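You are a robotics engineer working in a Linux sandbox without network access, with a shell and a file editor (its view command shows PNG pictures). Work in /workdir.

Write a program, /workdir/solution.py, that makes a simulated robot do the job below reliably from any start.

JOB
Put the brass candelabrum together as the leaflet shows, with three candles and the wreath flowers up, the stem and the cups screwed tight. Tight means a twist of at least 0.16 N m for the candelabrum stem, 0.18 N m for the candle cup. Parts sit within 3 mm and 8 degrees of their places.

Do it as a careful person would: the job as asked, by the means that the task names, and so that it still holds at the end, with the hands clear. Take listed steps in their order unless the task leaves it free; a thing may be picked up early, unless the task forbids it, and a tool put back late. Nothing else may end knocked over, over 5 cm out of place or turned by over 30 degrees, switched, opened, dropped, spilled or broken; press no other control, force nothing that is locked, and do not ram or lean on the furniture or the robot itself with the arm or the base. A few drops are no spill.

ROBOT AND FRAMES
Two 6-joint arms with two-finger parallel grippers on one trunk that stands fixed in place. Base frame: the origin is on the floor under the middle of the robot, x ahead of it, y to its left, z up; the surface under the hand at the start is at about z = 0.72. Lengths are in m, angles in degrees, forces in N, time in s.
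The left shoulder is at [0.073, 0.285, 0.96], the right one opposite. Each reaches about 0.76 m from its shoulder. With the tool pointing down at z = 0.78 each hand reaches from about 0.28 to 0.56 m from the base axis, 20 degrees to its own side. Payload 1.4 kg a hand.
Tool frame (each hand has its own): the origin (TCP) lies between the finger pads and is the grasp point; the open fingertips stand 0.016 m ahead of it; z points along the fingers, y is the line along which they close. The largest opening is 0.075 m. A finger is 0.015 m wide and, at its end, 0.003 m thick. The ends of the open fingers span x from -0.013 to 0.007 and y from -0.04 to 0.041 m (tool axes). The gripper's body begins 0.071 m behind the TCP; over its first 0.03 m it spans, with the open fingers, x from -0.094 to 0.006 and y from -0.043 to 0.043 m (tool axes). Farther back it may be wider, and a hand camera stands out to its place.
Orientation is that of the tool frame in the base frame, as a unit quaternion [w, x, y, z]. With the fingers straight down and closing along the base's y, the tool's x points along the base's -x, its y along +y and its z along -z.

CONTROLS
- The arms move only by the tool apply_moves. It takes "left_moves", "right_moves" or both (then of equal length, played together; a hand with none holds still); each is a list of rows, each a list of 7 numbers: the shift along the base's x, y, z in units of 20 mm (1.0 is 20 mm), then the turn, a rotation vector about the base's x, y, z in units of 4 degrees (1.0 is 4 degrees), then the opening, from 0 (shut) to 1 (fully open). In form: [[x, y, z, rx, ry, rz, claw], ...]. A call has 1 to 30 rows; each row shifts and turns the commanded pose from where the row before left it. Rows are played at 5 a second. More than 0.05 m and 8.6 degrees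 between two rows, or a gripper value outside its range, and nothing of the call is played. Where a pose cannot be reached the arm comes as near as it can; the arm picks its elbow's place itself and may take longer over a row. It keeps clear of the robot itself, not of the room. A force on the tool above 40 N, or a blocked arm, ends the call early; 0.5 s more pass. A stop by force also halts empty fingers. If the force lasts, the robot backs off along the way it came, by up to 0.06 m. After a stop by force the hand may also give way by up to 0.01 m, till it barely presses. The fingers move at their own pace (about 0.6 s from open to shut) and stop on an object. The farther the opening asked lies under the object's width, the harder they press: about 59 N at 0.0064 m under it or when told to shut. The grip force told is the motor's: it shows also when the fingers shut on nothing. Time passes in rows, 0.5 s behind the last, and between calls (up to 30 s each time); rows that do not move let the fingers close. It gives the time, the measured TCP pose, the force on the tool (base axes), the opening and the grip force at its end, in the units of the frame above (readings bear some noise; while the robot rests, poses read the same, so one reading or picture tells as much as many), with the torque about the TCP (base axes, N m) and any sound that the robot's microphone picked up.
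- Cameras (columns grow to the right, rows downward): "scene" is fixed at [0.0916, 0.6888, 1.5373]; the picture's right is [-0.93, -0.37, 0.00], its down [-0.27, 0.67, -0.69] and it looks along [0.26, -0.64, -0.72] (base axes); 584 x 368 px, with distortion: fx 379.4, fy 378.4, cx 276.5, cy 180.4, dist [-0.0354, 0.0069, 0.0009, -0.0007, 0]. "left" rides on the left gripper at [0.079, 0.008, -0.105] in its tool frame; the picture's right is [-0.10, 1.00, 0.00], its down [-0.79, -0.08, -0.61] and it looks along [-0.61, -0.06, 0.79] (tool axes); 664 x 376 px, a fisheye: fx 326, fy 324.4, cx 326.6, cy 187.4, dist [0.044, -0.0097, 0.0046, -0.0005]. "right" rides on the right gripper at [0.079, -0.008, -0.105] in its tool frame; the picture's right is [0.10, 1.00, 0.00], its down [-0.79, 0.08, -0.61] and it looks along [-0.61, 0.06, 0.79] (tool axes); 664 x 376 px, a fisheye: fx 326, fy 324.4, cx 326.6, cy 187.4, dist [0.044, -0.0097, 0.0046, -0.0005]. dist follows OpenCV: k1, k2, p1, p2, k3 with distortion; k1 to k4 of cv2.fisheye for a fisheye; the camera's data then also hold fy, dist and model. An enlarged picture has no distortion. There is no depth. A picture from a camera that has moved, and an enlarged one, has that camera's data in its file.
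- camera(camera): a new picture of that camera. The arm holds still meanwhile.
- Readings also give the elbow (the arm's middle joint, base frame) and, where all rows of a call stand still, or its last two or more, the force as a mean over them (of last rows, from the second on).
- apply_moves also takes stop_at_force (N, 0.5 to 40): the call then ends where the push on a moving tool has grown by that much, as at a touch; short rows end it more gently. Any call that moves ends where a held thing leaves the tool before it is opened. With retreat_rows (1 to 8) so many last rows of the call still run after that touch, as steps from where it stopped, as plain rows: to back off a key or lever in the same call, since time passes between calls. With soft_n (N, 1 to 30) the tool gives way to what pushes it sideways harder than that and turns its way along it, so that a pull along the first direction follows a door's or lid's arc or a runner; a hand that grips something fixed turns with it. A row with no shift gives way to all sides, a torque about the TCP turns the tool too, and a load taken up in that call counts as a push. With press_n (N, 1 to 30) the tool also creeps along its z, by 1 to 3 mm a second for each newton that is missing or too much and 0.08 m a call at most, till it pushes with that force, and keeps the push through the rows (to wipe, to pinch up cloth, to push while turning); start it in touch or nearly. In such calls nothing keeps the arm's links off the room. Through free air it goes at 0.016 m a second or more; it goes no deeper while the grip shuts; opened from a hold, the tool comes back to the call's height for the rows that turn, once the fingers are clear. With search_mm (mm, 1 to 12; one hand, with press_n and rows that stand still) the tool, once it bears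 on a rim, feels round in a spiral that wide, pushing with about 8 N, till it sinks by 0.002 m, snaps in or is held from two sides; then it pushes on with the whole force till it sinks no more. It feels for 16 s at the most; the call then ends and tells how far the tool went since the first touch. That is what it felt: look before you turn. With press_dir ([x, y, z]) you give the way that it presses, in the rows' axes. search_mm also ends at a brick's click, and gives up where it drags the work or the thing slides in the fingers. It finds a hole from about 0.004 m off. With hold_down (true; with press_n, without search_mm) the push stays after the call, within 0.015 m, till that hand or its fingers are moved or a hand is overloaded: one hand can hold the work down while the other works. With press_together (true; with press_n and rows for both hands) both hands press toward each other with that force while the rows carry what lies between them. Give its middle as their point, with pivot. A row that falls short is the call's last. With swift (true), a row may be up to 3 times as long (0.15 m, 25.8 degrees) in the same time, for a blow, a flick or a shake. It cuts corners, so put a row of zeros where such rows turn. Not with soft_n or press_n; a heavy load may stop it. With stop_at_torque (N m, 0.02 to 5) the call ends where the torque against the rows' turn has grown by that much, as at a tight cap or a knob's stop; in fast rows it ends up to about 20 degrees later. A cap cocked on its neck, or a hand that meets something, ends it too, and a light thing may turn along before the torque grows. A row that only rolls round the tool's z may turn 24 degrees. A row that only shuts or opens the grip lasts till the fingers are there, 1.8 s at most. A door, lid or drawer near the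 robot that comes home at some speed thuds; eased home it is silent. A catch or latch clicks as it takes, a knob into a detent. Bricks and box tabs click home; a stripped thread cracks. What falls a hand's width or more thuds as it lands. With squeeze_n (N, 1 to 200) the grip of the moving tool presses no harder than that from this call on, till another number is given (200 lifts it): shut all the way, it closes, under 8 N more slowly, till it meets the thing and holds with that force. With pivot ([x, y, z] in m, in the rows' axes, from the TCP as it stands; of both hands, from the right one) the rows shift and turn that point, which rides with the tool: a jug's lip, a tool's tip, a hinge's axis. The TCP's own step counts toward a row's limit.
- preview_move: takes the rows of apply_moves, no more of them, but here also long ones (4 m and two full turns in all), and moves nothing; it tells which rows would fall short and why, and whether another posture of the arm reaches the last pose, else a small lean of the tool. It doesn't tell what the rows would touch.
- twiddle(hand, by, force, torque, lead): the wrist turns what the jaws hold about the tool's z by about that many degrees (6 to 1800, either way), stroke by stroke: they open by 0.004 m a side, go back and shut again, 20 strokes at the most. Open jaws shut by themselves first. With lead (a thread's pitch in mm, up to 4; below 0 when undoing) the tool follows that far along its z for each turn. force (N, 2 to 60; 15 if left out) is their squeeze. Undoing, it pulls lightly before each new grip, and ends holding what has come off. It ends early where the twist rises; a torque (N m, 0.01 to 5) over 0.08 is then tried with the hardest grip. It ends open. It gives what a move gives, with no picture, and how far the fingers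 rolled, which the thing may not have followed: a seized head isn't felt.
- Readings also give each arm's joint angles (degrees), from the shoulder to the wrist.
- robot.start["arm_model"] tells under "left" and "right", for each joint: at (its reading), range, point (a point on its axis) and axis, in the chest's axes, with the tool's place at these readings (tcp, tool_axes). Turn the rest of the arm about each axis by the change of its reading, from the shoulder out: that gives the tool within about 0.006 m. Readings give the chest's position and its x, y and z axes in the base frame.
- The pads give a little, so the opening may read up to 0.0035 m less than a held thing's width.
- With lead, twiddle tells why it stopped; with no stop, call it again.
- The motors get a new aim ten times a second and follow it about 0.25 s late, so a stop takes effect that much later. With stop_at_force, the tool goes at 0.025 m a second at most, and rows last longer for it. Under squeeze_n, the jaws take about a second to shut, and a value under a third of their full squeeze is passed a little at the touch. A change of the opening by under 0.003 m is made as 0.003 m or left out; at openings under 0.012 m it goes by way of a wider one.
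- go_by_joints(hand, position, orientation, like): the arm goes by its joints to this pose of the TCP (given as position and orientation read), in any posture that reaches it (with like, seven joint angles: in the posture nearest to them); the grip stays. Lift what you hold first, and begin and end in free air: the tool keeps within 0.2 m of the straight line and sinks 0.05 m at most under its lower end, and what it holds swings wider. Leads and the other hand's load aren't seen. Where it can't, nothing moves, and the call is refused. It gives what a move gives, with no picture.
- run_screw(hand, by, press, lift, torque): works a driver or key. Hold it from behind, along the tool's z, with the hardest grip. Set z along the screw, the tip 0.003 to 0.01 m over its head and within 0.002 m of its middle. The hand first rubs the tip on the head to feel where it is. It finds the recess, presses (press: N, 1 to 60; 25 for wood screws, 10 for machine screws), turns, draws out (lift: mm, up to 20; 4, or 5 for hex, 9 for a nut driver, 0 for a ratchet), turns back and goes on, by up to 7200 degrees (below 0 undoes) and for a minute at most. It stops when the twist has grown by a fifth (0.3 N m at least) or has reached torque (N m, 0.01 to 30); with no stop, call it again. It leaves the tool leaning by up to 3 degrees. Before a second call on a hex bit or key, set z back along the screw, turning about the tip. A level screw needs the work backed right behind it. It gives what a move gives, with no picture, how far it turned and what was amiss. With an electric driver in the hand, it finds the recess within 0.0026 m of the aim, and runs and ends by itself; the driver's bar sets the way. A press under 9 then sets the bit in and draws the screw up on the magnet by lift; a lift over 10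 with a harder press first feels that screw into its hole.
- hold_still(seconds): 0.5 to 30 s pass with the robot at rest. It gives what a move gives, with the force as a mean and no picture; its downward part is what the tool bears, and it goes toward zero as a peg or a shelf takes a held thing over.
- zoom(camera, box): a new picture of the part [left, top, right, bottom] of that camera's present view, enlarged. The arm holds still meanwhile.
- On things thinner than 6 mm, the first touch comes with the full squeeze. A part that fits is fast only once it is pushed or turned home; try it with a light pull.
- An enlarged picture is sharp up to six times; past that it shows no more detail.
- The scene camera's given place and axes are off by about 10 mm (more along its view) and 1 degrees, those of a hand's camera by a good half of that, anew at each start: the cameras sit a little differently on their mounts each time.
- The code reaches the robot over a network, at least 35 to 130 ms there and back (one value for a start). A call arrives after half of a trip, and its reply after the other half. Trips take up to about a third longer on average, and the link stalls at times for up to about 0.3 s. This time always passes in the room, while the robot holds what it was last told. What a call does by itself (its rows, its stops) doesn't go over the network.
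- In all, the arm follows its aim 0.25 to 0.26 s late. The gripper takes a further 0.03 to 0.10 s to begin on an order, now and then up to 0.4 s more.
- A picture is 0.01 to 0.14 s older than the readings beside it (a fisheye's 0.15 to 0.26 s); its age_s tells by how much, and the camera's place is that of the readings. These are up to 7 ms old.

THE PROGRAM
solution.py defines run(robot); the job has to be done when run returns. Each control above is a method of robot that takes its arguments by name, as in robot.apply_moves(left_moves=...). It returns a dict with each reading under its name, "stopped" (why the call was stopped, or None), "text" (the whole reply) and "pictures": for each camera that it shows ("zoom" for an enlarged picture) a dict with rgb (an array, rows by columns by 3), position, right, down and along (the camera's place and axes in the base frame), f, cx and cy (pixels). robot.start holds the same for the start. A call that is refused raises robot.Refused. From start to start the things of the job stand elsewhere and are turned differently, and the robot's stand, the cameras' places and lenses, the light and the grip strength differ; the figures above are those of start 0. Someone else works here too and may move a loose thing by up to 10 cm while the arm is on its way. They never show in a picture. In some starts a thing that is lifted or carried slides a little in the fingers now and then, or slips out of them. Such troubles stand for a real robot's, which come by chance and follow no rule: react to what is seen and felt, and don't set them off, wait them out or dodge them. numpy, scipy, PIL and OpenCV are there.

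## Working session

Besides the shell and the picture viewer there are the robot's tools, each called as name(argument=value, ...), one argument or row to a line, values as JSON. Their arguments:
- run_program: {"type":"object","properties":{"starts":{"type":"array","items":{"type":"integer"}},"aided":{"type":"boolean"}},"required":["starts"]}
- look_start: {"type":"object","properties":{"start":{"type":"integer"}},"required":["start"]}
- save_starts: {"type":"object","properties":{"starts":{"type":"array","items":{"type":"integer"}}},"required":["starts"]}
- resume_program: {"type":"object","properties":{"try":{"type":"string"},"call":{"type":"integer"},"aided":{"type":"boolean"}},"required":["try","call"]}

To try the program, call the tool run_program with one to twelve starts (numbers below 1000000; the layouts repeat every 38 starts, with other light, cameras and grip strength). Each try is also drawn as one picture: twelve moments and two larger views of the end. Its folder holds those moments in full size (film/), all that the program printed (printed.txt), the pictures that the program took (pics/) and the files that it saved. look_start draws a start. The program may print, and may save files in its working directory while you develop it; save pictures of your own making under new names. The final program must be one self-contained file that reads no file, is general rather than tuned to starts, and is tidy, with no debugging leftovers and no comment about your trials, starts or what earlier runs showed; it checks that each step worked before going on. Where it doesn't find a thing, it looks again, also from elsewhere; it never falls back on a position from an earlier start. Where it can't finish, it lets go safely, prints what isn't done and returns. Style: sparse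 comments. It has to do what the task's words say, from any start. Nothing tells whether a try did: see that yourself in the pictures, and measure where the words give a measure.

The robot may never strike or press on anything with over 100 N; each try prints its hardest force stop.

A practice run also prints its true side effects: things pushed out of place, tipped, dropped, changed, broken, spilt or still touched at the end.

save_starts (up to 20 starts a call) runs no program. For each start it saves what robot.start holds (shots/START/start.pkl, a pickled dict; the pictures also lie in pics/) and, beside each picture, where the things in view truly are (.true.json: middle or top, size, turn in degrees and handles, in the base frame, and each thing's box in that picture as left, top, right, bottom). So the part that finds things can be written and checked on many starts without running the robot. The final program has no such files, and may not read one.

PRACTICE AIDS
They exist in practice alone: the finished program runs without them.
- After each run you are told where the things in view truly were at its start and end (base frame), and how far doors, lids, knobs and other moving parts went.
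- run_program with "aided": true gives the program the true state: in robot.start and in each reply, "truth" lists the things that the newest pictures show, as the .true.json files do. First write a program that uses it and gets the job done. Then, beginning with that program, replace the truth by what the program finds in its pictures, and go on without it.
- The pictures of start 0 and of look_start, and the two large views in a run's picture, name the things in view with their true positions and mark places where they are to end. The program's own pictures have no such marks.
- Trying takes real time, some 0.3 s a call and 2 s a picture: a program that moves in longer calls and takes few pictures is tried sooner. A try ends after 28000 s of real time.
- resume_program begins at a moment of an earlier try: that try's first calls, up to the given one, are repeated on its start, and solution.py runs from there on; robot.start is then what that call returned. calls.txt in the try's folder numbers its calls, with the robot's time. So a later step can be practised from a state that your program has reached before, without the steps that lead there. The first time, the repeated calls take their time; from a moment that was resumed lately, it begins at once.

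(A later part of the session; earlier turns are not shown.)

```bash
cd /workdir && sed -n 262,302p src/g_job.py && cat src/f_hands.py
```

```text
            if not arm and cost[0] < cost.min() + 1.5:
                return
            p, rot = spots[best].repeat(12, 0), np.tile(turn(np.outer(YAWS[::3], Z)), (len(best), 1, 1))
            if not arm:
                plan = self.plan(self.foot, p, rot, cost[best].repeat(12))
                if plan is None:
                    return
                if not self.pick(plan.arm, self.foot, plan.hold):
                    continue
                arm = plan.arm
            self.set_down(arm, self.goal_for(arm, p, rot, cost[best].repeat(12), 0.04))
            return self.refine(self.foot, arm.zoom(self.foot.middle, 0.08))
        raise Trouble("the foot could not be picked up")

    # -- fetching

    def goals(self, kind, stud):
        """The poses in which a part may be brought to its seat, their extra costs and the height it comes from."""
        rot = turn(np.outer(YAWS, Z))
        p = np.tile(self.place_of(kind, stud) + Z * SHORT.get(kind, 0), (len(rot), 1))
        return p, rot, self.cross_cost(self.foot.p) if kind == "cross" else 0.0, 0.135 if kind == "wreath" else 0.02 + SLIDE[kind]

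    def goal_for(self, arm, p, rot, extra, rise):
        """The best of the poses for the part as it is held; if there is none, the part is put back."""
        kind = arm.part.kind
        cost = rate(arm, *tool_for(arm.hold, p, rot), self.solids(arm, other=PARK), hand_skin(GRIPS[kind].release) - [0, 0, 0, 0.002], extra, rise)
        if not np.isfinite(cost.min()):
            self.put_aside(arm)
            raise Trouble(f"the {kind} can't be brought to its place as it is held")
        return Part(kind, p[cost.argmin()], rot[cost.argmin()])

    def rests(self, part, flat, n=500):
        """Random poses of a part at rest on free places of the table, and how cramped each is."""
        spots, free = self.spots(part, SIZES[part.kind] + 0.008)
        if not len(spots):
            raise Trouble(f"there is no room for the {part.kind}")
        at = self.rng.integers(len(spots), size=n)
        rots = turn(np.outer(self.rng.uniform(-np.pi, np.pi, n), Z)) @ (lying(0) if flat else np.eye(3))
        places = spots[at] + flat * (Z * POSES[part.kind, flat][0] - rots[:, :, 2] * part.height / 2)
        return places, rots, 0.5 * np.maximum(1 - free[at] / 0.03, 0) ** 2



# ---------------------------------------------------------------- handling

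Grip = collections.namedtuple("Grip", "height width force opening release")
GRIPS = {
    "foot": Grip(0.041, 0.008, 60, 0.028, 0.02), "stem": Grip(0.036, 0.029, 60, 0.044, 0.041),
    "wreath": Grip(0.01, 0.02, 8, 0.04, 0.028), "cross": Grip(0.013, 0.026, 60, 0.046, 0.038),
    "pan": Grip(0.012, 0.0515, 60, 0.068, 0.065), "cup": Grip(0.023, 0.027, 60, 0.043, 0.039),
    "candle": Grip(0.08, 0.022, 18, 0.04, 0.034),
}
WREATH_WALL = 0.046
YAWS = np.arange(-180, 180, 10) * DEG
Plan = collections.namedtuple("Plan", "cost arm hold goal")


def grasps(part):
    """Tool poses that grip a part across its axis, and what speaks against each."""
    frame = part.rot
    if part.kind != "cross" and part.axis[2] < 0.98:
        frame = np.c_[unit(Z - part.axis * part.axis[2]), unit(np.cross(part.axis, Z)), part.axis]
    spins = np.array([0, np.pi]) if part.kind == "cross" else YAWS
    tilts = np.arange(-150, 151, 5 if lies(part) or part.kind == "cross" else 10) * DEG
    spin, tilt = (a.ravel() for a in np.meshgrid(spins, tilts))
    rot = frame @ downward(spin, tilt)
    keep = (rot[:, 2, 2] < -np.cos(61 * DEG)) & (np.abs(rot[:, 2, 1]) < np.sin(36 * DEG))
    rot, tilt = rot[keep], tilt[keep]
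    p = np.tile(part.at(GRIPS[part.kind].height), (len(rot), 1))
    if part.kind == "wreath":
        p = np.vstack([p + s * WREATH_WALL * rot[:, :, 1] for s in (1, -1)])
        rot, tilt = np.vstack([rot @ turn(X * s * 14 * DEG) for s in (1, -1)]), np.r_[tilt, tilt]
        p = p - 0.007 * rot[:, :, 2]
    tips = hand_skin(GRIPS[part.kind].width + 0.006)
    floor = max(TABLE, part.p[2] + {"pan": -0.001, "foot": 0.0265}.get(part.kind, -1))
    lift = np.maximum(floor + 0.0005 - p[:, 2] - (rot[:, 2] @ tips[tips[:, 2] > 0, :3].T).min(1), 0)
    roll = np.abs(rot[:, 2, 1])
    against = 2 * roll + 4 * roll ** 2 + 30 * lift + (0 if lies(part) else 0.3 * np.abs(tilt))
    return p - rot[:, :, 2] * (lift / -rot[:, 2, 2])[:, None], rot, np.where(lift < 0.009, against, np.inf)


def tool_for(hold, p, rot):
    """The tool poses that bring a held part to the given poses."""
    tool = rot @ hold.rot.T
    return p - tool @ hold.p, tool


class Hands:
    """Both arms, with what is known of the things around them."""

    def __init__(self, robot):
        self.arms = left, right = Arm(robot, "left"), Arm(robot, "right")
        left.other, right.other = right, left
        self.parts, self.fixtures, self.clutter = [], [], []
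        self.rng = np.random.default_rng(0)
        self.setbacks = 0

    def solids(self, arm, skip=(), other=None):
        parts = [solid for part in self.parts if part not in (*skip, arm.part) for solid in solids_of(part)]
        return self.fixtures + self.clutter + parts + arm_solids(arm.other, other)

    def travel(self, arm, goal, rest=1):
        if np.abs(goal - arm.q).max() < 2 * DEG:
            return
        stops = route(arm, goal, self.solids(arm), hand_skin(arm.gap, arm.hold))
        if stops is None:
            raise Trouble(f"the {arm.hand} arm finds no clear way")
        pace = 0.6 if arm.part and arm.part.kind == "foot" else 1.0
        path = np.vstack([arm.sweep(b, a, pace) for a, b in zip([arm.q, *stops], stops)])
        stopped = arm.follow(path, rest=rest)
        if stopped:
            raise Trouble(f"the {arm.hand} arm was {stopped}")

    def park(self, arm):
        self.travel(arm, PARK, rest=0)

    def watch(self, arm, points, elevations, skip=(), prefer=None):
        """Brings a hand's camera to where it sees the points, if it can."""
        solids, skin = self.solids(arm), hand_skin(arm.gap, arm.hold)
        q, along, cost = viewpoints(arm, points.mean(0), solids, skin, elevations, self.rng)
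        if not len(q):
            return
        p, rot = arm.chain.pose(q)
        cost = cost + 3 * (1 - in_sight(p + rot @ arm.eye, points, self.solids(arm, skip))) + 0.05 * norm(q - arm.q)
        for k in np.argsort(cost + (prefer(along) if prefer else 0))[:3]:
            if route(arm, q[k], solids, skin) is not None:
                log("  watch", arm.hand, np.round(along[k], 2), round(cost[k], 2))
                return self.travel(arm, q[k], rest=2)

    def plan(self, part, p, rot, extra=0.0, rise=0.04):
        """The cheapest way to grip a part and bring it to one of the given poses, or None."""
        plans = []
        tool_p, tool_rot, against = grasps(part)
        against = against + 0.4 * self.setbacks * self.rng.random(len(against))
        for arm in self.arms:
            cost = rate(arm, tool_p, tool_rot, self.solids(arm, other=PARK), hand_skin(GRIPS[part.kind].opening), against, most=1000)
            holds = {}
            for k in np.argsort(cost)[:np.isfinite(cost).sum()]:
                hold = part.within(tool_p[k], tool_rot[k])
                holds.setdefault((*np.round(hold.axis * 30), round(hold.p[1] / 0.04)), (cost[k], hold))
            if not holds:
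                continue
            holds = list(holds.values())
            tools = (np.concatenate(a) for a in zip(*[tool_for(hold, p, rot) for _, hold in holds]))
            before = np.concatenate([np.broadcast_to(c + extra, len(p)) for c, _ in holds])
            cost = rate(arm, *tools, self.solids(arm, [part], PARK), hand_skin(GRIPS[part.kind].release), before, rise)
            k, j = divmod(cost.argmin(), len(p))
            if np.isfinite(cost.min()):
                plans.append(Plan(cost.min(), arm, holds[k][1], Part(part.kind, p[j], rot[j])))
        return min(plans, key=lambda plan: plan.cost, default=None)

    def refine(self, part, view):
        """Corrects the pose of a part that is at rest."""
        trial = part.copy()
        if part.kind == "wreath":
            points = ring(part.at(0.014), part.axis, 0.044, 60)
            pixels = view.project(points)
            seen = view.inside(pixels) & ~blocked(view.p, points, view.hands, 0.003)
            score = (leafy(sample(balanced(view), pixels)) & seen).sum() / max(seen.sum(), 1) - 0.15
            flowers = fit_flowers(trial, [view], at_rest(part))
            log("  flowers", flowers)
        else:
            near = [other for other in self.parts if other is not part and norm(other.p - part.p) < 0.2]
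            score, = seek([trial], [view], [at_rest(part)], near).shares
        log("  refine", part.kind, round(score, 2), (trial.middle - part.middle) * 1e3)
        if score < 0.4:
            raise Lost(f"the {part.kind} is not where it was")
        part.p, part.rot = trial.p, trial.rot

    def pick(self, arm, part, hold):
        """Grips and lifts a part; returns False if it lies so differently that a new plan is needed."""
        grip = GRIPS[part.kind]
        self.park(arm.other)
        arm.grip(GRIPS[part.kind].opening)
        p, rot = tool_for(hold, part.p, part.rot)
        top = max(piece[:, 2].max() for piece in part.pieces())
        for rise in (np.clip(top + 0.026 - p[2], 0.04, 0.07), 0.04):
            q, room = arm.solve(p + Z * rise, rot)
            if room > DEG and clearance(arm, q, self.solids(arm), hand_skin(arm.gap)) > 0.002:
                break
        self.travel(arm, q, rest=2)
        before = part.copy()
        self.refine(part, arm.zoom(part.middle, SIZES[part.kind] + 0.015))
        if norm(part.middle - before.middle) > 0.006 or angle(part.axis, before.axis) > 10 * DEG:
            return False
        p, rot = tool_for(hold, part.p, swing(before.axis, part.axis) @ before.rot if part.kind == "wreath" else part.rot)
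        if arm.move(p, rot, step=0.012, rest=1, free=False):
            raise Lost(f"the hand met something on its way to the {part.kind}")
        if norm(arm.p - p) > 0.0025:
            arm.move(p, rot, rest=1, free=False)
        log("pick", part.kind, arm.hand, (arm.p - p) * 1e3, "tilt", np.round(angle(hold.axis, -Z) / DEG), hold.p)
        if norm(arm.p - p) < 0.006:
            arm.grip(0, grip.force)
            arm.wait(3)
        log("  gap", arm.gap, arm.grip_force)
        if not -0.004 < arm.gap - grip.width < (0.011 if part.kind == "wreath" else 0.004) or arm.opening:
            raise Lost(f"the fingers missed the {part.kind}")
        seen = part.within(*arm.pose)
        spin = swing(seen.axis, seen.axis * [1, part.kind == "wreath", 1])
        centre = seen.at(grip.height) * [1, 0, 1] + Y * hold.at(grip.height)[1]
        arm.part, arm.origin = part, part.copy()
        arm.hold = Part(part.kind, centre - spin @ seen.axis * grip.height, spin @ seen.rot)
        arm.move(p + Z * 0.04, rot, step=0.01, rest=1)
        return True

    def bring(self, arm, goal, rise):
        """Carries the held part to above its goal."""
        q, room = arm.solve(*tool_for(arm.hold, goal.p + Z * rise, goal.rot))
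        if room < -DEG:
            raise Trouble(f"the {arm.hand} arm can't bring the {goal.kind} to its place")
        self.travel(arm, q)

    def let_go(self, arm):
        part, arm.part, arm.hold = arm.part, None, None
        arm.follow(arm.q, free=False)
        arm.grip(max(GRIPS[part.kind].release, arm.gap + 0.008))
        self.withdraw(arm)

    def withdraw(self, arm):
        """Takes the hand up and away from what is near its fingers."""
        p, rot = arm.pose
        ways = []
        for way, far in itertools.product((Z, unit(Z - rot[:, 2]), -rot[:, 2]), (0.045, 0.025)):
            path = arm.line(p + way * far, rot, 0.012)
            if path is not None:
                free = np.minimum(clearance(arm, path, self.solids(arm), hand_skin(arm.gap, arm.hold)), 0.012)
                ways.append((-free.mean() - 0.1 * far, len(ways), path))
        if ways:
            arm.follow(min(ways)[2], rest=1)

    def set_down(self, arm, goal):
        part = arm.part
        self.bring(arm, goal, 0.035)
        arm.move(*tool_for(arm.hold, goal.p + Z * 0.006, goal.rot), step=0.01)
        arm.move(*tool_for(arm.hold, goal.p - Z * 0.002, goal.rot), step=0.004, rest=1, free=False)
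        rest = Part(part.kind, [*part.p[:2], goal.p[2]], swing(part.axis, goal.axis) @ part.rot)
        self.let_go(arm)
        part.p, part.rot = rest.p, rest.rot
```

```bash
cd /workdir && cat src/c_parts.py
```

```text
# ---------------------------------------------------------------- shapes

def ring(centre, axis, radius, n):
    a = np.arange(n) * 2 * np.pi / n
    return np.asarray(centre, float) + radius * heading(a) @ swing(Z, axis).T


def lathe(profile, at=(0, 0, 0), n=48):
    """Convex pieces of a turned shape; the profile lists (radius, height) in mm."""
    rings = [ring(at + z * Z, Z, r, n) * MM for r, z in profile]
    return [np.vstack(pair) for pair in zip(rings, rings[1:])]


def tube(path, radius):
    path = np.array(path, float)
    return [np.vstack([ring(end, b - a, radius, 16) for end in (a, b)]) * MM for a, b in zip(path, path[1:])]


def torus(radius, wide, high, n=20):
    section = heading(np.arange(12) * np.pi / 6) @ [wide * X, high * Z, Y] + [radius, 0, high]
    cuts = [section @ turn(Z * k * 2 * np.pi / n).T * MM for k in range(n + 1)]
    return [np.vstack(pair) for pair in zip(cuts, cuts[1:])]


def block(*spans):
    return np.array(list(itertools.product(*spans)), float) * MM


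SPAN = 88 * MM
BRANCH = [(12, 11), (22.9, 10.8), (28.6, 8.3), (32.1, 3.2), (39.6, -25), (43.3, -31.1), (50.8, -35), (79, -37.4), (85.4, -34.9),
          (88, -28.8), (88, -18)]
SHAPES = {
    "foot": lathe([(61.5, 0), (62, 1), (62, 3), (59, 4.5), (34, 7), (32, 11), (18, 17.5), (12, 22), (13, 24)], n=96)
    + lathe([(3.8, 24), (3.8, 34.5), (3.1, 36)]),
    "stem": lathe([(13, 0), (13, 5), (8, 12), (9, 19), (14.5, 27.5), (14.5, 43), (7.5, 60), (7.5, 66), (13, 70), (13, 73)])
    + lathe([(3.7, 73), (3.7, 102.5), (3, 104)]),
    "cup": lathe([(10, 0), (10, 8), (13.5, 13), (13.5, 33), (14.8, 36)]),
    "pan": lathe([(12, 0), (22, 2), (25, 5), (26.7, 11)]),
    "candle": lathe([(11, 0), (11, 100), (9.6, 108), (2, 115)]),
    "wreath": torus(47, 12, 10.5),
    "cross": lathe([(11, 0), (13, 2.5), (13, 17), (11, 20)]) + [
        piece for s in (1, -1) for piece in tube([(s * x, 0, z) for x, z in BRANCH], 4.5)
        + lathe([(4.7, -18.5), (11, -10), (11, -4)], s * SPAN / MM * X)
        + lathe([(3.8, -4), (3.8, 5.5), (3, 7)], s * SPAN / MM * X)],
}


class Part:
    """A part; p is the middle of its underside and the third column of rot its axis."""

    def __init__(self, kind, p, rot=np.eye(3), shape=None):
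        self.kind, self.p, self.rot, self.shape = kind, np.array(p, float), rot, shape or SHAPES[kind]

    @property
    def axis(self):
        return self.rot[:, 2]

    @property
    def height(self):
        return self.shape[-1][:, 2].max() if self.kind != "cross" else 0.02

    def at(self, height):
        return self.p + self.axis * height

    def pieces(self):
        return [self.p + piece @ self.rot.T for piece in self.shape]

    @property
    def middle(self):
        return self.at(self.height / 2)

    def copy(self):
        return Part(self.kind, self.p, self.rot, self.shape)

    def within(self, p, rot):
        """The part as seen from a frame."""
        return Part(self.kind, (self.p - p) @ rot, rot.T @ self.rot)

    def place(self, local, p, rot):
        self.p, self.rot = p + rot @ local.p, rot @ local.rot


def finger_pieces(gap):
    """Convex pieces of both fingers in the tool's frame."""
    levels = [(14, -4, 3), (-15, -25, 7), (-38, -47, 16), (-52, -95, 22), (-70, -95, 26)]
    rims = [block((back, 8.5), (0, thick), (z,)) for z, back, thick in levels]
    return [(np.vstack(pair) + Y * gap / 2) * [1, s, 1] for s in (1, -1) for pair in zip(rims, rims[1:])]


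PALM = [block((-97, 8.5), (-46, 46), (-102, -70)), block((-100, -12), (-32, 32), (-200, -102)),
        block((-12, 80), (-16, 16), (-136, -121))]
CAMERA_BODY = np.array([[x, y, z] for x, z in [(69, -122), (89, -100), (123, -130), (101, -150)] for y in (-24, 24)]) * MM


def hand_pieces(p, rot, gap, own=False):
    return [p + piece @ rot.T for piece in finger_pieces(gap) + (PALM[:1] if own else PALM + [CAMERA_BODY])]


def blocked(eye, points, hulls, margin):
    """Which points are hidden from the eye behind convex hulls grown by the margin."""
    out = np.zeros(len(points), bool)
    for planes in hulls:
        here = planes[:, :3] @ eye + planes[:, 3] - margin
        slope = (points - eye) @ planes[:, :3].T
        t = -here / np.where(np.abs(slope) < 1e-12, 1e-12, slope)
        out |= np.maximum(np.where(slope < 0, t, 0).max(1), 0) < np.minimum(np.where(slope >= 0, t, 1).min(1), 1)
    return out


# ---------------------------------------------------------------- fitting outlines

def balanced(view):
    """The picture with the tablecloth's colour cast taken out."""
    if not hasattr(view, "_balanced"):
        image = cv2.GaussianBlur(view.rgb.astype(np.float32), (0, 0), 0.7)
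        small = image[::4, ::4].reshape(-1, 3)
        pale = small[(small[:, 2] > 0.62 * small[:, 0]) & (small[:, 2] > 0.5 * np.percentile(small[:, 2], 97))]
        white = np.median(pale / (pale[:, 1:2] + 1), axis=0) if len(pale) > 300 else np.array([1.06, 1, 0.92])
        view._balanced = image / (white / white[1]).astype(np.float32)
    return view._balanced


def yellowness(colour):
    return (colour[..., 1] - colour[..., 2]) / (colour[..., 1] + 25)


def leafy(colour):
    return (colour[..., 1] > 1.1 * colour[..., 0]) & (yellowness(colour) > 0.15)


def paint(mask, pixels, value=1):
    hull = cv2.convexHull(np.clip(pixels, -9000, 9000).astype(np.float32))
    cv2.fillConvexPoly(mask, np.round(hull * 16).astype(np.int32), value, cv2.LINE_8, 4)


def outline(view, pieces, others=(), pitch=4.0):
    """Points on the outline of convex pieces: their places, pixels, outward normals and pieces."""
    mask = np.zeros(view.size[::-1], np.uint8)
    every = [*pieces, *others]
    first = np.cumsum([0] + [len(piece) for piece in every])
    corners = np.vstack(every)
    flat = view.project(corners)
    shown = np.minimum.reduceat((corners - view.p) @ view.rot[:, 2], first[:-1]) > 0.03
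    shown &= ((np.maximum.reduceat(flat, first[:-1]) > 0) & (np.minimum.reduceat(flat, first[:-1]) < view.size)).all(1)
    found = [np.zeros((0, 6))]
    for i in np.flatnonzero(shown):
        pixels = flat[first[i]:first[i + 1]]
        paint(mask, pixels)
        if i < len(pieces):
            order = cv2.convexHull(pixels.astype(np.float32), returnPoints=False).ravel()
            order = np.r_[order, order[0]]
            edges, rim = np.diff(pixels[order], axis=0), every[i][order]
            run = np.r_[0, np.cumsum(norm(edges))]
            at = np.arange(pitch / 2, run[-1], pitch)
            k = np.searchsorted(run, at, "right") - 1
            points = rim[k] + ((at - run[k]) / norm(edges[k]))[:, None] * (rim[k + 1] - rim[k])
            found.append(np.c_[points, unit(edges[k, ::-1] * [1, -1]), np.full(len(k), i)])
    found = np.vstack(found)
    pixels, normals = view.project(found[:, :3]), found[:, 3:5]
    free = view.inside(pixels, 5)
    for out in (1.2, 2.5, 4):
        u = np.clip(np.round(pixels + out * normals).astype(int), 0, view.size - 1)
        free &= mask[u[:, 1], u[:, 0]] == 0
    return found[free, :3], pixels[free], normals[free], found[free, 5].astype(int)


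def find_edges(view, pixels, normals, reach):
    """How far along each normal the part's edge lies, and how clear it is."""
    steps = np.arange(-reach - 4, reach + 5)
    colour = sample(balanced(view), pixels[:, None] + steps[:, None] * normals[:, None])
    own = np.clip((yellowness(colour) - 0.04) / 0.4, 0, 1)
    w = 3 if view.k is None else 2
    box = ndimage.uniform_filter1d(own, 3, axis=1)
    inner, outer = np.roll(box, w, 1), np.roll(box, -w, 1)
    slope = norm(np.gradient(colour, axis=1)) / (colour.max(-1) + 60)
    score = (inner - outer + np.minimum(slope * 2.5, 0.6) * (1 - outer))[:, 4:-4]
    rows = np.arange(len(pixels))
    k = (score * (1 - 0.4 * (steps[4:-4] / reach) ** 2)).argmax(1)
    near = k[:, None] + 4 + np.arange(-2, 3)
    peak = norm(np.gradient(colour, axis=1))[rows[:, None], near] ** 3 + 1e-6
    return (steps[near] * peak).sum(1) / peak.sum(1), np.clip((score[rows, k] - 0.15) / 0.45, 0, 1)


def spread_of(shift, rise, lean, spin):
    return np.diag(np.square([shift, shift, rise, lean, lean, spin]))


def leeway(shifts):
    """The covariance of the poses of views that may each be off by some distance."""
    return np.diag(np.outer(shifts, [1, 1, 1, 3, 3, 3]).ravel() ** 2)


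Match = collections.namedtuple("Match", "shares covariance surprise")


def fit(parts, views, spreads, others=(), search=0.006, rounds=9, loose=None, start=0.0):
    """Moves the parts until their outlines match the views.

    The spreads are the covariances of the parts' shifts and turns along the base's axes, loose that of the views;
    the pose that suits a view best is left in its "fitted". Returns the share of each outline that matched,
    the covariance that the well matched views leave, and how unlikely the whole move is.
    """
    n, m = len(parts), len(views)
    loose = leeway([5e-4] * m) if loose is None else loose
    prior = np.linalg.inv(linalg.block_diag(*spreads, loose))
    x = np.r_[np.zeros(6 * n) + start, np.zeros(6 * m)]
    homes = [(k.p, k.rot) for k in (*parts, *views)]
    pivots = [part.middle for part in parts] + [v.p for v in views]
    owners = np.repeat(np.arange(n), [len(part.shape) for part in parts])
    fixed = [piece for other in others for piece in other.pieces()]

    def move():
        for k, thing in enumerate((*parts, *views)):
            spin = turn(x[6 * k + 3:6 * k + 6])
            thing.p, thing.rot = pivots[k] + x[6 * k:6 * k + 3] + spin @ (homes[k][0] - pivots[k]), spin @ homes[k][1]

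    for it in range(rounds):
        move()
        rows, matched, total, known = [np.zeros((0, len(x) + 4))], np.zeros(n), np.zeros(n), prior.copy()
        pieces = [piece for part in parts for piece in part.pieces()]
        for j, v in enumerate(views):
            *rim, source = outline(v, pieces, fixed, 4.0 if v.k is None else 2.5)
            owner = np.where(blocked(v.p, rim[0], v.hands, 0.0012) | (norm(rim[0] - v.p) > 0.6), n, owners[source])
            for i in np.flatnonzero(np.bincount(owner, minlength=n)[:n] >= 6):
                points, pixels, normals = (a[owner == i] for a in rim)
                pull = np.stack([((v.project(points + 1e-4 * e) - pixels) * normals).sum(1) / 1e-4 for e in np.eye(3)], 1)
                per_metre = np.median(norm(pull))
                reach, noise = int(np.clip(search * 0.62 ** it * per_metre, 3, 60)), 0.5 + per_metre * 1e-4
                shift, clear = find_edges(v, pixels, normals, reach)
                jac = np.zeros((len(points), len(x)))
                for k, sign in ((i, 1), (n + j, -1)):
                    jac[:, 6 * k:6 * k + 6] = sign * np.c_[pull, np.cross(points - pivots[k] - x[6 * k:6 * k + 3], pull)]
                rows.append(np.c_[jac, shift, clear, np.full((len(points), 2), [noise, reach])])
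                good = (np.abs(shift) < 1.6 * noise) & (clear > 0.15)
                matched[i], total[i] = matched[i] + good.sum(), total[i] + len(good)
                if it == rounds - 1 and good.mean() > 0.45:
                    known += jac[good].T @ jac[good] / (noise * 6) ** 2
        rows = np.vstack(rows)
        jac, (shift, clear, noise, reach) = rows[:, :-4], rows[:, -4:].T
        step = np.zeros(len(x))
        for scale in (0.6, 0.3, 0.15):
            weight = clear / (1 + ((shift - jac @ step) / np.maximum(noise, scale * reach)) ** 2) / (noise * 2.5) ** 2
            step = np.linalg.solve(jac.T * weight @ jac + prior, jac.T @ (weight * shift) - prior @ x)
        x += step
    move()
    for v, (p, rot) in zip(views, homes[n:]):
        v.fitted, v.p, v.rot = (v.p, v.rot), p, rot
    return Match(matched / np.maximum(total, 25), np.linalg.inv(known), np.sqrt(x @ prior @ x))


def seek(parts, views, spreads, others=(), loose=None, needed=(0,)):
    """Like fit, but starts anew from farther off while one of the needed parts matches poorly."""
    rng, spread = np.random.default_rng(0), linalg.block_diag(*spreads)
    best = None
    for attempt in range(10):
        trials = [part.copy() for part in parts]
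        start = 2 * rng.multivariate_normal(np.zeros(len(spread)), spread) * (attempt > 1)
        match = fit(trials, views, spreads, others, 0.01 if attempt else 0.005, loose=loose, start=start)
        merit = match.shares[list(needed)].sum() - 0.012 * match.surprise
        if best is None or merit > best[0] + 0.04:
            best = merit, match, trials, [v.fitted for v in views]
        if best[1].shares[list(needed)].min() > 0.6:
            break
    for v, pose in zip(views, best[3]):
        v.fitted = pose
    for part, found in zip(parts, best[2]):
        part.p, part.rot = found.p, found.rot
    return best[1]


FLOWERS = ring(Z * 0.0205, Z, 0.0515, 10)


def flowers_in(view, wreath):
    """The bright patches that stand alone on the wreath, as points at the flowers' height."""
    steps = np.arange(-0.072, 0.072, 0.0005)
    plane = wreath.at(FLOWERS[0, 2]) + np.stack(np.meshgrid(steps, steps), -1) @ wreath.rot[:, :2].T
    pixels = view.project(plane)
    red, green, _ = np.moveaxis(sample(balanced(view), pixels), -1, 0)
    bright = (red > 0.97 * green) & (green > 0.38 * np.percentile(balanced(view)[::8, ::8, 1], 80)) | ~view.inside(pixels, 2)
    labels, count = ndimage.label(ndimage.binary_opening(ndimage.binary_closing(bright, iterations=2, border_value=1), iterations=2))
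    patches = [plane[labels == k] for k in range(1, count + 1)]
    found = np.reshape([p.mean(0) for p in patches if 160 < len(p) < 700 and norm(p - p.mean(0)).max() < 0.01], (-1, 3))
    return found[np.abs(norm(found - wreath.at(FLOWERS[0, 2])) - 0.0515) < 0.011]


def fit_flowers(wreath, views, spread):
    """Moves the wreath until its flowers match the views; returns how many did."""
    found = [flowers_in(v, wreath) for v in views]
    eyes, found = np.repeat([v.p for v in views], [len(f) for f in found], 0), np.vstack(found)
    if len(found) < 3:
        return 0
    local = (found - wreath.p) @ wreath.rot
    rot = wreath.rot @ turn(Z * np.angle(np.exp(10j * np.arctan2(local[:, 1], local[:, 0])).sum()) / 10)
    flowers = FLOWERS[norm(wreath.p + FLOWERS @ rot.T - found[:, None]).argmin(1)] @ rot.T

    def misses(x):
        return np.cross(wreath.p + x[:3] + flowers @ turn(x[3:]).T - eyes, unit(found - eyes)) / 0.0008

    x = optimize.least_squares(lambda x: np.r_[misses(x).ravel(), x / np.r_[np.sqrt(np.diag(spread)[:5]), 1]], np.zeros(6), loss="soft_l1", x_scale=1e-3).x
    matched = (norm(misses(x)) < 3).sum()
    if matched >= 3:
        wreath.p, wreath.rot = wreath.p + x[:3], turn(x[3:]) @ rot
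    return matched
```

```bash
cd /workdir && cat dev/jkit.py dev/full.py dev/devkit.py dev/dry.py dev/dryall.sh dev/pv.py dev/build.py dev/ed.py dev/sum.py dev/lg.py
```

```text
import io,time,zlib
def unz(b): return zlib.decompress(b) if b[0]==0x78 else b
class Counted:
    """wraps the robot; snapshots the job before each call"""
    def __init__(s,robot,n=0):
        s.r,s.n,s.start,s.Refused,s.job=robot,n,robot.start,robot.Refused,None
        s.f=open('states.pkl','wb');s.t=open('truth.pkl','wb');s.wall=[];s.last=time.time()
    def snap(s):
        if s.job is None: return
        pickle.dump((s.n,zlib.compress(freeze(s.job),1)),s.f);s.f.flush()
    def note(s,k,r):
        if 'truth' in r and k in('camera','zoom'): pickle.dump((s.n,[{a:t[a] for a in('name','centre','yaw','tilt')} for t in r['truth'] if t['foot_top_z'][0]>.6 and t['centre'][0]<.75 and abs(t['centre'][1])<.62]),s.t);s.t.flush()
    def __getattr__(s,k):
        def f(**a):
            t0=time.time();s.snap();t=time.time();r=getattr(s.r,k)(**a);s.n+=1;s.wall.append((k,len(a.get('left_moves') or a.get('right_moves') or []),time.time()-t,t0-s.last,r.get('time')));s.last=time.time();s.note(k,r);return r
        return f
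def freeze(job):
    class P(pickle.Pickler):
        def persistent_id(s,o):
            if isinstance(o,Counted) or type(o).__name__=='Robot': return ('robot',)
            if isinstance(o,View): return ('none',)
            if o is job.hidden and o is not None:
                if not os.path.exists('hidden.pkl'): pickle.dump(o,open('hidden.pkl','wb'))
                return ('hidden',)
            if isinstance(o,type) and o.__name__ in globals() and globals()[o.__name__] is o: return ('class',o.__name__)
            if isinstance(o,np.ndarray) and o.ndim==3 and o.dtype==np.uint8: return ('rgb',o.shape)
            if isinstance(o,list):
                for k,v in SHAPES.items():
                    if o is v: return ('shape',k)
    b=io.BytesIO();P(b).dump(job.__dict__);return b.getvalue()
def thaw(run,n,robot,cls=None):
    import glob
    class U(pickle.Unpickler):
        def persistent_load(s,k): return {'robot':lambda:robot,'none':lambda:None,'hidden':lambda:pickle.load(open(f'/workdir/runs/{run}'+'/hidden.pkl','rb')),'class':lambda:globals()[k[1]],'rgb':lambda:np.zeros(k[1],np.uint8),'shape':lambda:SHAPES[k[1]]}[k[0]]()
    with open(f'/workdir/runs/{run}'+'/states.pkl','rb') as f:
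        while True:
            try: m,b=pickle.load(f)
            except EOFError: assert n is None;break
            if m==n: break
    job=(cls or Job).__new__(cls or Job);job.__dict__.update(U(io.BytesIO(unz(b))).load())
    if robot is not None: robot.job=job
    return job
def tell(job,names):
    seen={}
    for c in('left','right'):
        for t in job.arms[0].robot.camera(camera=c).get('truth',[]):
            if any(n in t['name'] for n in names) and norm(np.array(t['centre'][:2])-job.foot.p[:2])<.12: seen[t['name'],tuple(t['centre'])]=t
    for t in seen.values(): log('   TRUE',t['name'],t['centre'],'yaw',t['yaw'],'tilt',t['tilt'],t['foot_top_z'])
def run(robot):
    import traceback
    global ROBOT
    ROBOT=Counted(robot,globals().get('CALL',0))
    try: main(ROBOT)
    except Exception: log(''.join(traceback.format_exc().splitlines(True)[-9:]))
    ROBOT.snap();W=ROBOT.wall;pickle.dump(W,open('wall.pkl','wb'));log('wall',{k:(sum(w[0]==k for w in W),round(sum(w[2] for w in W if w[0]==k))) for k in{w[0] for w in W}},'rows',sum(w[1] for w in W),'compute',round(sum(w[3] for w in W)))
_log=log
def log(*w): _log(f'[{ROBOT.n}]' if 'ROBOT' in globals() else '',*w)
def main(robot):
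    if globals().get('FROM'): job=thaw(FROM,CALL,robot)
    else: job=Job(robot);robot.job=job
    try:
        if not globals().get('FROM'): job.explore()
        job.work(robot.Refused)
    except (Trouble,robot.Refused) as t: log('STOPPED',t)
    job.finish(robot.Refused)
    log('LEFT',[s for s in STEPS if s not in job.done]);print('LEFT',[s for s in STEPS if s not in job.done])
import sys, pickle, os
np.set_printoptions(precision=4, suppress=True, linewidth=150)
LOGF = open("log.txt", "w", buffering=1)
VIEWF = [open("views00.pkl", "wb")]
def log(*w): print(*w, file=LOGF)
def keep(views, tag=""):
    for v in views:
        d = {k: x for k, x in v.__dict__.items() if not k.startswith('_')}; d['tag'] = tag; d['call'] = ROBOT.n
        d['rgb'] = cv2.imencode('.png', v.rgb)[1]
        if VIEWF[-1].tell() > 3e7: VIEWF.append(open(f"views{len(VIEWF):02d}.pkl", "wb"))
        pickle.dump(d, VIEWF[-1]); VIEWF[-1].flush()
def save_cal(arms, name):
    pickle.dump({h: (a.zero, a.eye, a.eye_rot) for h, a in arms.items()}, open(f"/workdir/dev/cal_{name}.pkl", "wb"))
def load_cal(arms, name):
    for h, c in pickle.load(open(f"/workdir/dev/cal_{name}.pkl", "rb")).items():
        arms[h].zero, arms[h].eye, arms[h].eye_rot = c
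def truth(robot, name=None):
    return [t for t in robot.camera(camera="scene")["truth"] if name is None or name in t["name"]]
import sys;ARGS=sys.argv[1:]
exec(open('/workdir/dev/lib.py').read());exec(open('/workdir/dev/ykit.py').read())
import time,traceback;sys.path.insert(0,'/workdir/dev');import lay
LINES=[]
def log(*w): LINES.append(' '.join(map(str,w)))
class Refused(Exception): pass
class FR:
    Refused=Refused
    def __init__(s,n): s.start=pickle.load(open(f'/workdir/shots/{n}/start.pkl','rb'))
ST=collections.Counter()
def follow(s,path,rest=0,free=True,push=(0,0,0),**o):
    path=np.atleast_2d(path);ST['rows']+=len(path)+rest+3;ST['calls']+=1
    if np.minimum(path-LOW,HIGH-path).min()<-2*DEG: log('LIMIT',np.round(path[-1]/DEG))
    stop=None
    if 'stop_at_torque' in o:
        if o['stop_at_torque']>.2 or JOB.turned[JOB.key]>950*DEG: path=path[:1];stop='torque'
    s.motor=path[-1].copy();s.slack=np.zeros(6)
    if s.part: s.part.place(s.hold,*s.pose)
    return stop
def grip(s,opening,force=None):
    s.opening=float(np.clip(opening,0,OPENING));ST['rows']+=6;ST['calls']+=1
    s.gap=s.opening or JOB.width
Arm.follow=follow;Arm.grip=grip;Arm.wait=lambda s,rows=2:ST.update(rows=rows+3,calls=1);Arm.zoom=lambda *a:None
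class Dry(Job):
    def explore(s):
        T=lay.truth(s.n);s.parts,_=from_truth(T)
        for a in s.arms: a.follow(PARK)
        names={t['name']:t for t in T};s.foot=next(p for p in s.parts if p.kind=='foot')
        for p in s.parts:
            if p.axis[2]<.5: p.p[2]=TABLE+.0145
            if p.kind=='cross': s.fixtures+=[box([*p.p[:2],.726],[.07,.04,.006],p.rot),drum(p.at(-.06),p.at(.016),.012)]
        for k,h in(('candle block',.026),('drip pan board',.008)):
            if k in names:
                t=names[k];s.fixtures.append(box([*t['centre'][:2],TABLE+h/2],[t['size'][0]/2,t['size'][1]/2,h/2],turn(Z*t['yaw']*DEG)))
                if h<.01: s.fixtures+=[box(np.array(t['centre'])+k*.085*heading(np.array(t['yaw']*DEG)),[.006,.006,.013]) for k in(-1,0,1)]
            else: log('no',k)
        if 'drip pan board' in names:
            b=names['drip pan board'];bc=np.array(b['centre']);bx=heading(np.array(b['yaw']*DEG))
            for t in T:
                if t['name']=='drip pan' and t['tilt']>2:
                    p=min(s.parts,key=lambda p:norm(p.middle-t['centre']));d=np.array(t['centre'])-bc;d[2]=0;near=bx*np.clip(d@bx,-.085,.085);out=unit(d-near)
                    p.rot=turn(np.cross(Z,out)*t['tilt']*DEG);p.p=np.array(t['centre'])-p.axis*.0055
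        places=np.array([p.middle for p in s.parts])
        sh=np.round((names['drip pan board']['centre'][0]-.31)/.05)*.05 if 'drip pan board' in names else np.ceil((places[:,0].max()-.545)/.05)*.05
        s.edge=.167+max(sh,0);s.wall=s.edge+.385
        s.fixtures+=surroundings([s.edge]*2,s.parts)+[box((s.edge+.405+.075,.3,.85),(.007,.25,.165),turn(Y*30*DEG))]
        log('have',collections.Counter(p.kind for p in s.parts),s.edge,s.wall)
        for k,n in COUNTS.items():
            m=n-sum(p.kind==k for p in s.parts)
            for st in [st for st in STEPS if st[0]==k][::-1][:m]: s.done.add(st)
    def look_again(s):
        if s.setbacks>1: s.setbacks=9;raise Trouble('x')
    def refine(s,part,view): s.width=GRIPS[part.kind].width
    def measure(s,arm,part):
        if not arm.part: part.p=s.place_of(*s.key);part.rot=swing(part.axis,Z)@part.rot
        return True
    def screw(s,kind,stud): s.width=KNOBS[kind][1];return Job.screw(s,kind,stud)
    def install(s,*key):
        s.key=key;t=time.time()
        try: return Job.install(s,*key)
        finally: log('   time',round(time.time()-t,1))
def plan_pic(job,title=''):
    im=np.full(GRID.shape[:2]+(3,),255,np.uint8)
    for h,col in((.003,(200,200,255)),(.02,(120,120,255)),(.08,(255,0,0))):
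        m=distance(GRID+Z*h,job.fixtures+job.clutter)<0;im[m&~ndimage.binary_erosion(m)]=col
    for p in job.parts:
        m=footprint(p.pieces());im[m&~ndimage.binary_erosion(m)]=(0,0,0) if p in job.mounted.values() else (0,160,0)
        if p.kind=='cup' and lies(p): im[footprint(p.pieces()[-1:])]=(255,0,255)
    im[int((job.edge-.11)/CELL)]=0
    for a in job.arms: im[np.abs(norm((GRID-a.chain.points[0])[...,:2])-.48)<.001]=(200,200,200)
    im=np.ascontiguousarray(im[:290,20:-50][::-1,::-1]);cv2.putText(im,title,(5,20),0,.6,(0,0,0));return im
for n in map(int,ARGS[1:] if __name__=='__main__' else []):
    LINES.clear();ST.clear();JOB=Dry(FR(n));JOB.n=n;t=time.time();err=''
    try: JOB.explore();JOB.work(Refused);JOB.finish(Refused)
    except Trouble as e: err='STOP '+str(e)
    except Exception: err=traceback.format_exc()
    os.makedirs('/tmp/dry',exist_ok=True);cv2.imwrite(f'/tmp/dry/{n}.png',plan_pic(JOB,f'{n} {JOB.key}'));open(f'/tmp/dry/{n}.txt','w').write('\n'.join(LINES)+'\n')
    if ARGS[0]=='v': print('\n'.join(l for l in LINES if not any(k in l for k in('stroke','peck','down','gap','tighten','sits','wreath '))))
    print(n,'done',len(JOB.done),round(time.time()-t),'s',dict(ST),'moved' if any(l.startswith('pick foot') for l in LINES) else '',np.round(JOB.foot.p[:2],2),'restage',[l.split()[1] for l in LINES if l.startswith('restage')],'room',[l.split()[1]+('X' if 'None' in l else '') for l in LINES if l.startswith('room')],'watch',sum('watch' in l for l in LINES),sorted({l[11:] for l in LINES if l[:2] in('!!','LI')}),err if 'Trace' in err else '',flush=True)
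export OMP_NUM_THREADS=1 OPENBLAS_NUM_THREADS=1; cd /workdir
(python3 dev/dry.py q $(seq 0 2 37) > /tmp/d0.txt & python3 dev/dry.py q $(seq 1 2 37) > /tmp/d1.txt; wait); sort -n /tmp/d0.txt /tmp/d1.txt | tr -d "'{}" | cut -c1-260
exec(open('/workdir/dev/lib.py').read())
import io
exec(open('/workdir/dev/jkit.py').read().split('def tell')[0])
def truths(r):
    out={}
    with open(rundir(r)+'/truth.pkl','rb') as f:
        while True:
            try: n,t=pickle.load(f);out[n]=t
            except EOFError: return out
def rd(r): return f'/workdir/runs/{r}'
rundir=lambda r:glob.glob(f'/workdir/runs/{r}')[0] if 'start' in r else sorted(glob.glob(f'/workdir/runs/{r}*'))[-1]
def states(r,ns):
    out={}
    class U(pickle.Unpickler):
        def persistent_load(s,k): return {'robot':lambda:None,'none':lambda:None,'hidden':lambda:pickle.load(open(rundir(r)+'/hidden.pkl','rb')),'class':lambda:globals()[k[1]],'rgb':lambda:np.zeros(k[1],np.uint8),'shape':lambda:SHAPES[k[1]]}[k[0]]()
    with open(rundir(r)+'/states.pkl','rb') as f:
        while True:
            try: m,b=pickle.load(f)
            except EOFError: return out
            if ns is None or m in ns:
                job=Job.__new__(Job);job.__dict__.update(U(io.BytesIO(unz(b))).load());out[m]=job
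def label(im,t): im=np.ascontiguousarray(im);cv2.putText(im,t,(5,28),0,im.shape[1]/700,(255,0,0),2);return im
def pic(r,n):
    f=glob.glob(rundir(r)+f'/pics/{n:03d}_*.png');return cv2.imread(f[0])[...,::-1] if f else None
if __name__=='__main__':
    ims=[]
    for a in sys.argv[2:]:
        r,ns=a.split(':');ns=[int(n) for n in ns.split(',')];V=views(r);S=states(r,ns)
        for n in ns:
            for v in [v for v in V if v.call==n]:
                j=S[n];parts=[j.built()]+[p for p in j.parts if p.kind==v.tag and norm((p.p-j.foot.p)[:2])<.13 and p.p[2]>TABLE+.003 and p not in j.mounted.values()]
                ims.append(label(overlay(v,parts) if sys.argv[1][-1]=='o' else v.rgb,f'{r[-2:]}:{n} {v.hand}'))
    c=int(sys.argv[1].rstrip('o'));show(ims,c,min(664,1800//c))
import sys,glob
src=''.join(open(f).read() for f in sorted(glob.glob('/workdir/src/*.py')))
if len(sys.argv)>1:
    src+='\n\n'+open('/workdir/dev/devkit.py').read()
    for f in sys.argv[1:]:
        if f!='dev': src+='\n\n'+open(f).read()
open('/workdir/solution.py','w').write(src)
compile(src,'solution.py','exec')
def sub(p,a,b):
    p='/workdir/src/'+p+'.py' if '/' not in p else p
    s=open(p).read();assert s.count(a)==1,(p,s.count(a),a);open(p,'w').write(s.replace(a,b))

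def cut(f,a,b,new):
    p=f'/workdir/src/{f}.py';s=open(p).read();assert s.count(a)==1,a;i=s.index(a);j=s.index(b,i);open(p,'w').write(s[:i]+new+s[j:])
import sys,glob,re
for d in sorted(glob.glob(f'/workdir/runs/{sys.argv[1]}*'),key=lambda d:int(d.split('start')[1])):
    L=open(d+'/log.txt').read().splitlines();out=[]
    for l in L:
        m=re.match(r"\[(\d+)\] (== done|!! setback) \('(\w+)', (-?\d)\)(.*)",l)
        if m: out.append(f"{m[3]}{m[4] if m[3] in('pan','cup','candle') else ''}@{m[1]}" if m[2][0]=='=' else f"\n      !![{m[1]}] {m[3]}{m[4]}:{m[5][:70]}")
        elif 'Error' in l or 'File "' in l: out.append('\n'+l)
    print(d.split('/')[-1],' '.join(out),'|',L[-1].split('rows')[-1])
import sys,glob,re
d=sorted(glob.glob(f'/workdir/runs/{sys.argv[1]}'))[-1];a,b=int(sys.argv[2]),int(sys.argv[3]);skip=('guess','check ','scene','  gap')+tuple(sys.argv[4:])
print('--',d.split('/')[-1])
for l in open(d+'/log.txt'):
    m=re.match(r'\[(\d+)\]',l)
    if m and a<=int(m[1])<=b and not any(k in l for k in skip):
        l=re.sub(r'-?\d+\.\d{3,}',lambda x:('%.1f' if abs(float(x[0]))>=1.2 else '%.3f')%float(x[0]),l.rstrip());print(re.sub(r' +',' ',l).replace('[ ','[').replace(' ]',']')[:170])
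```

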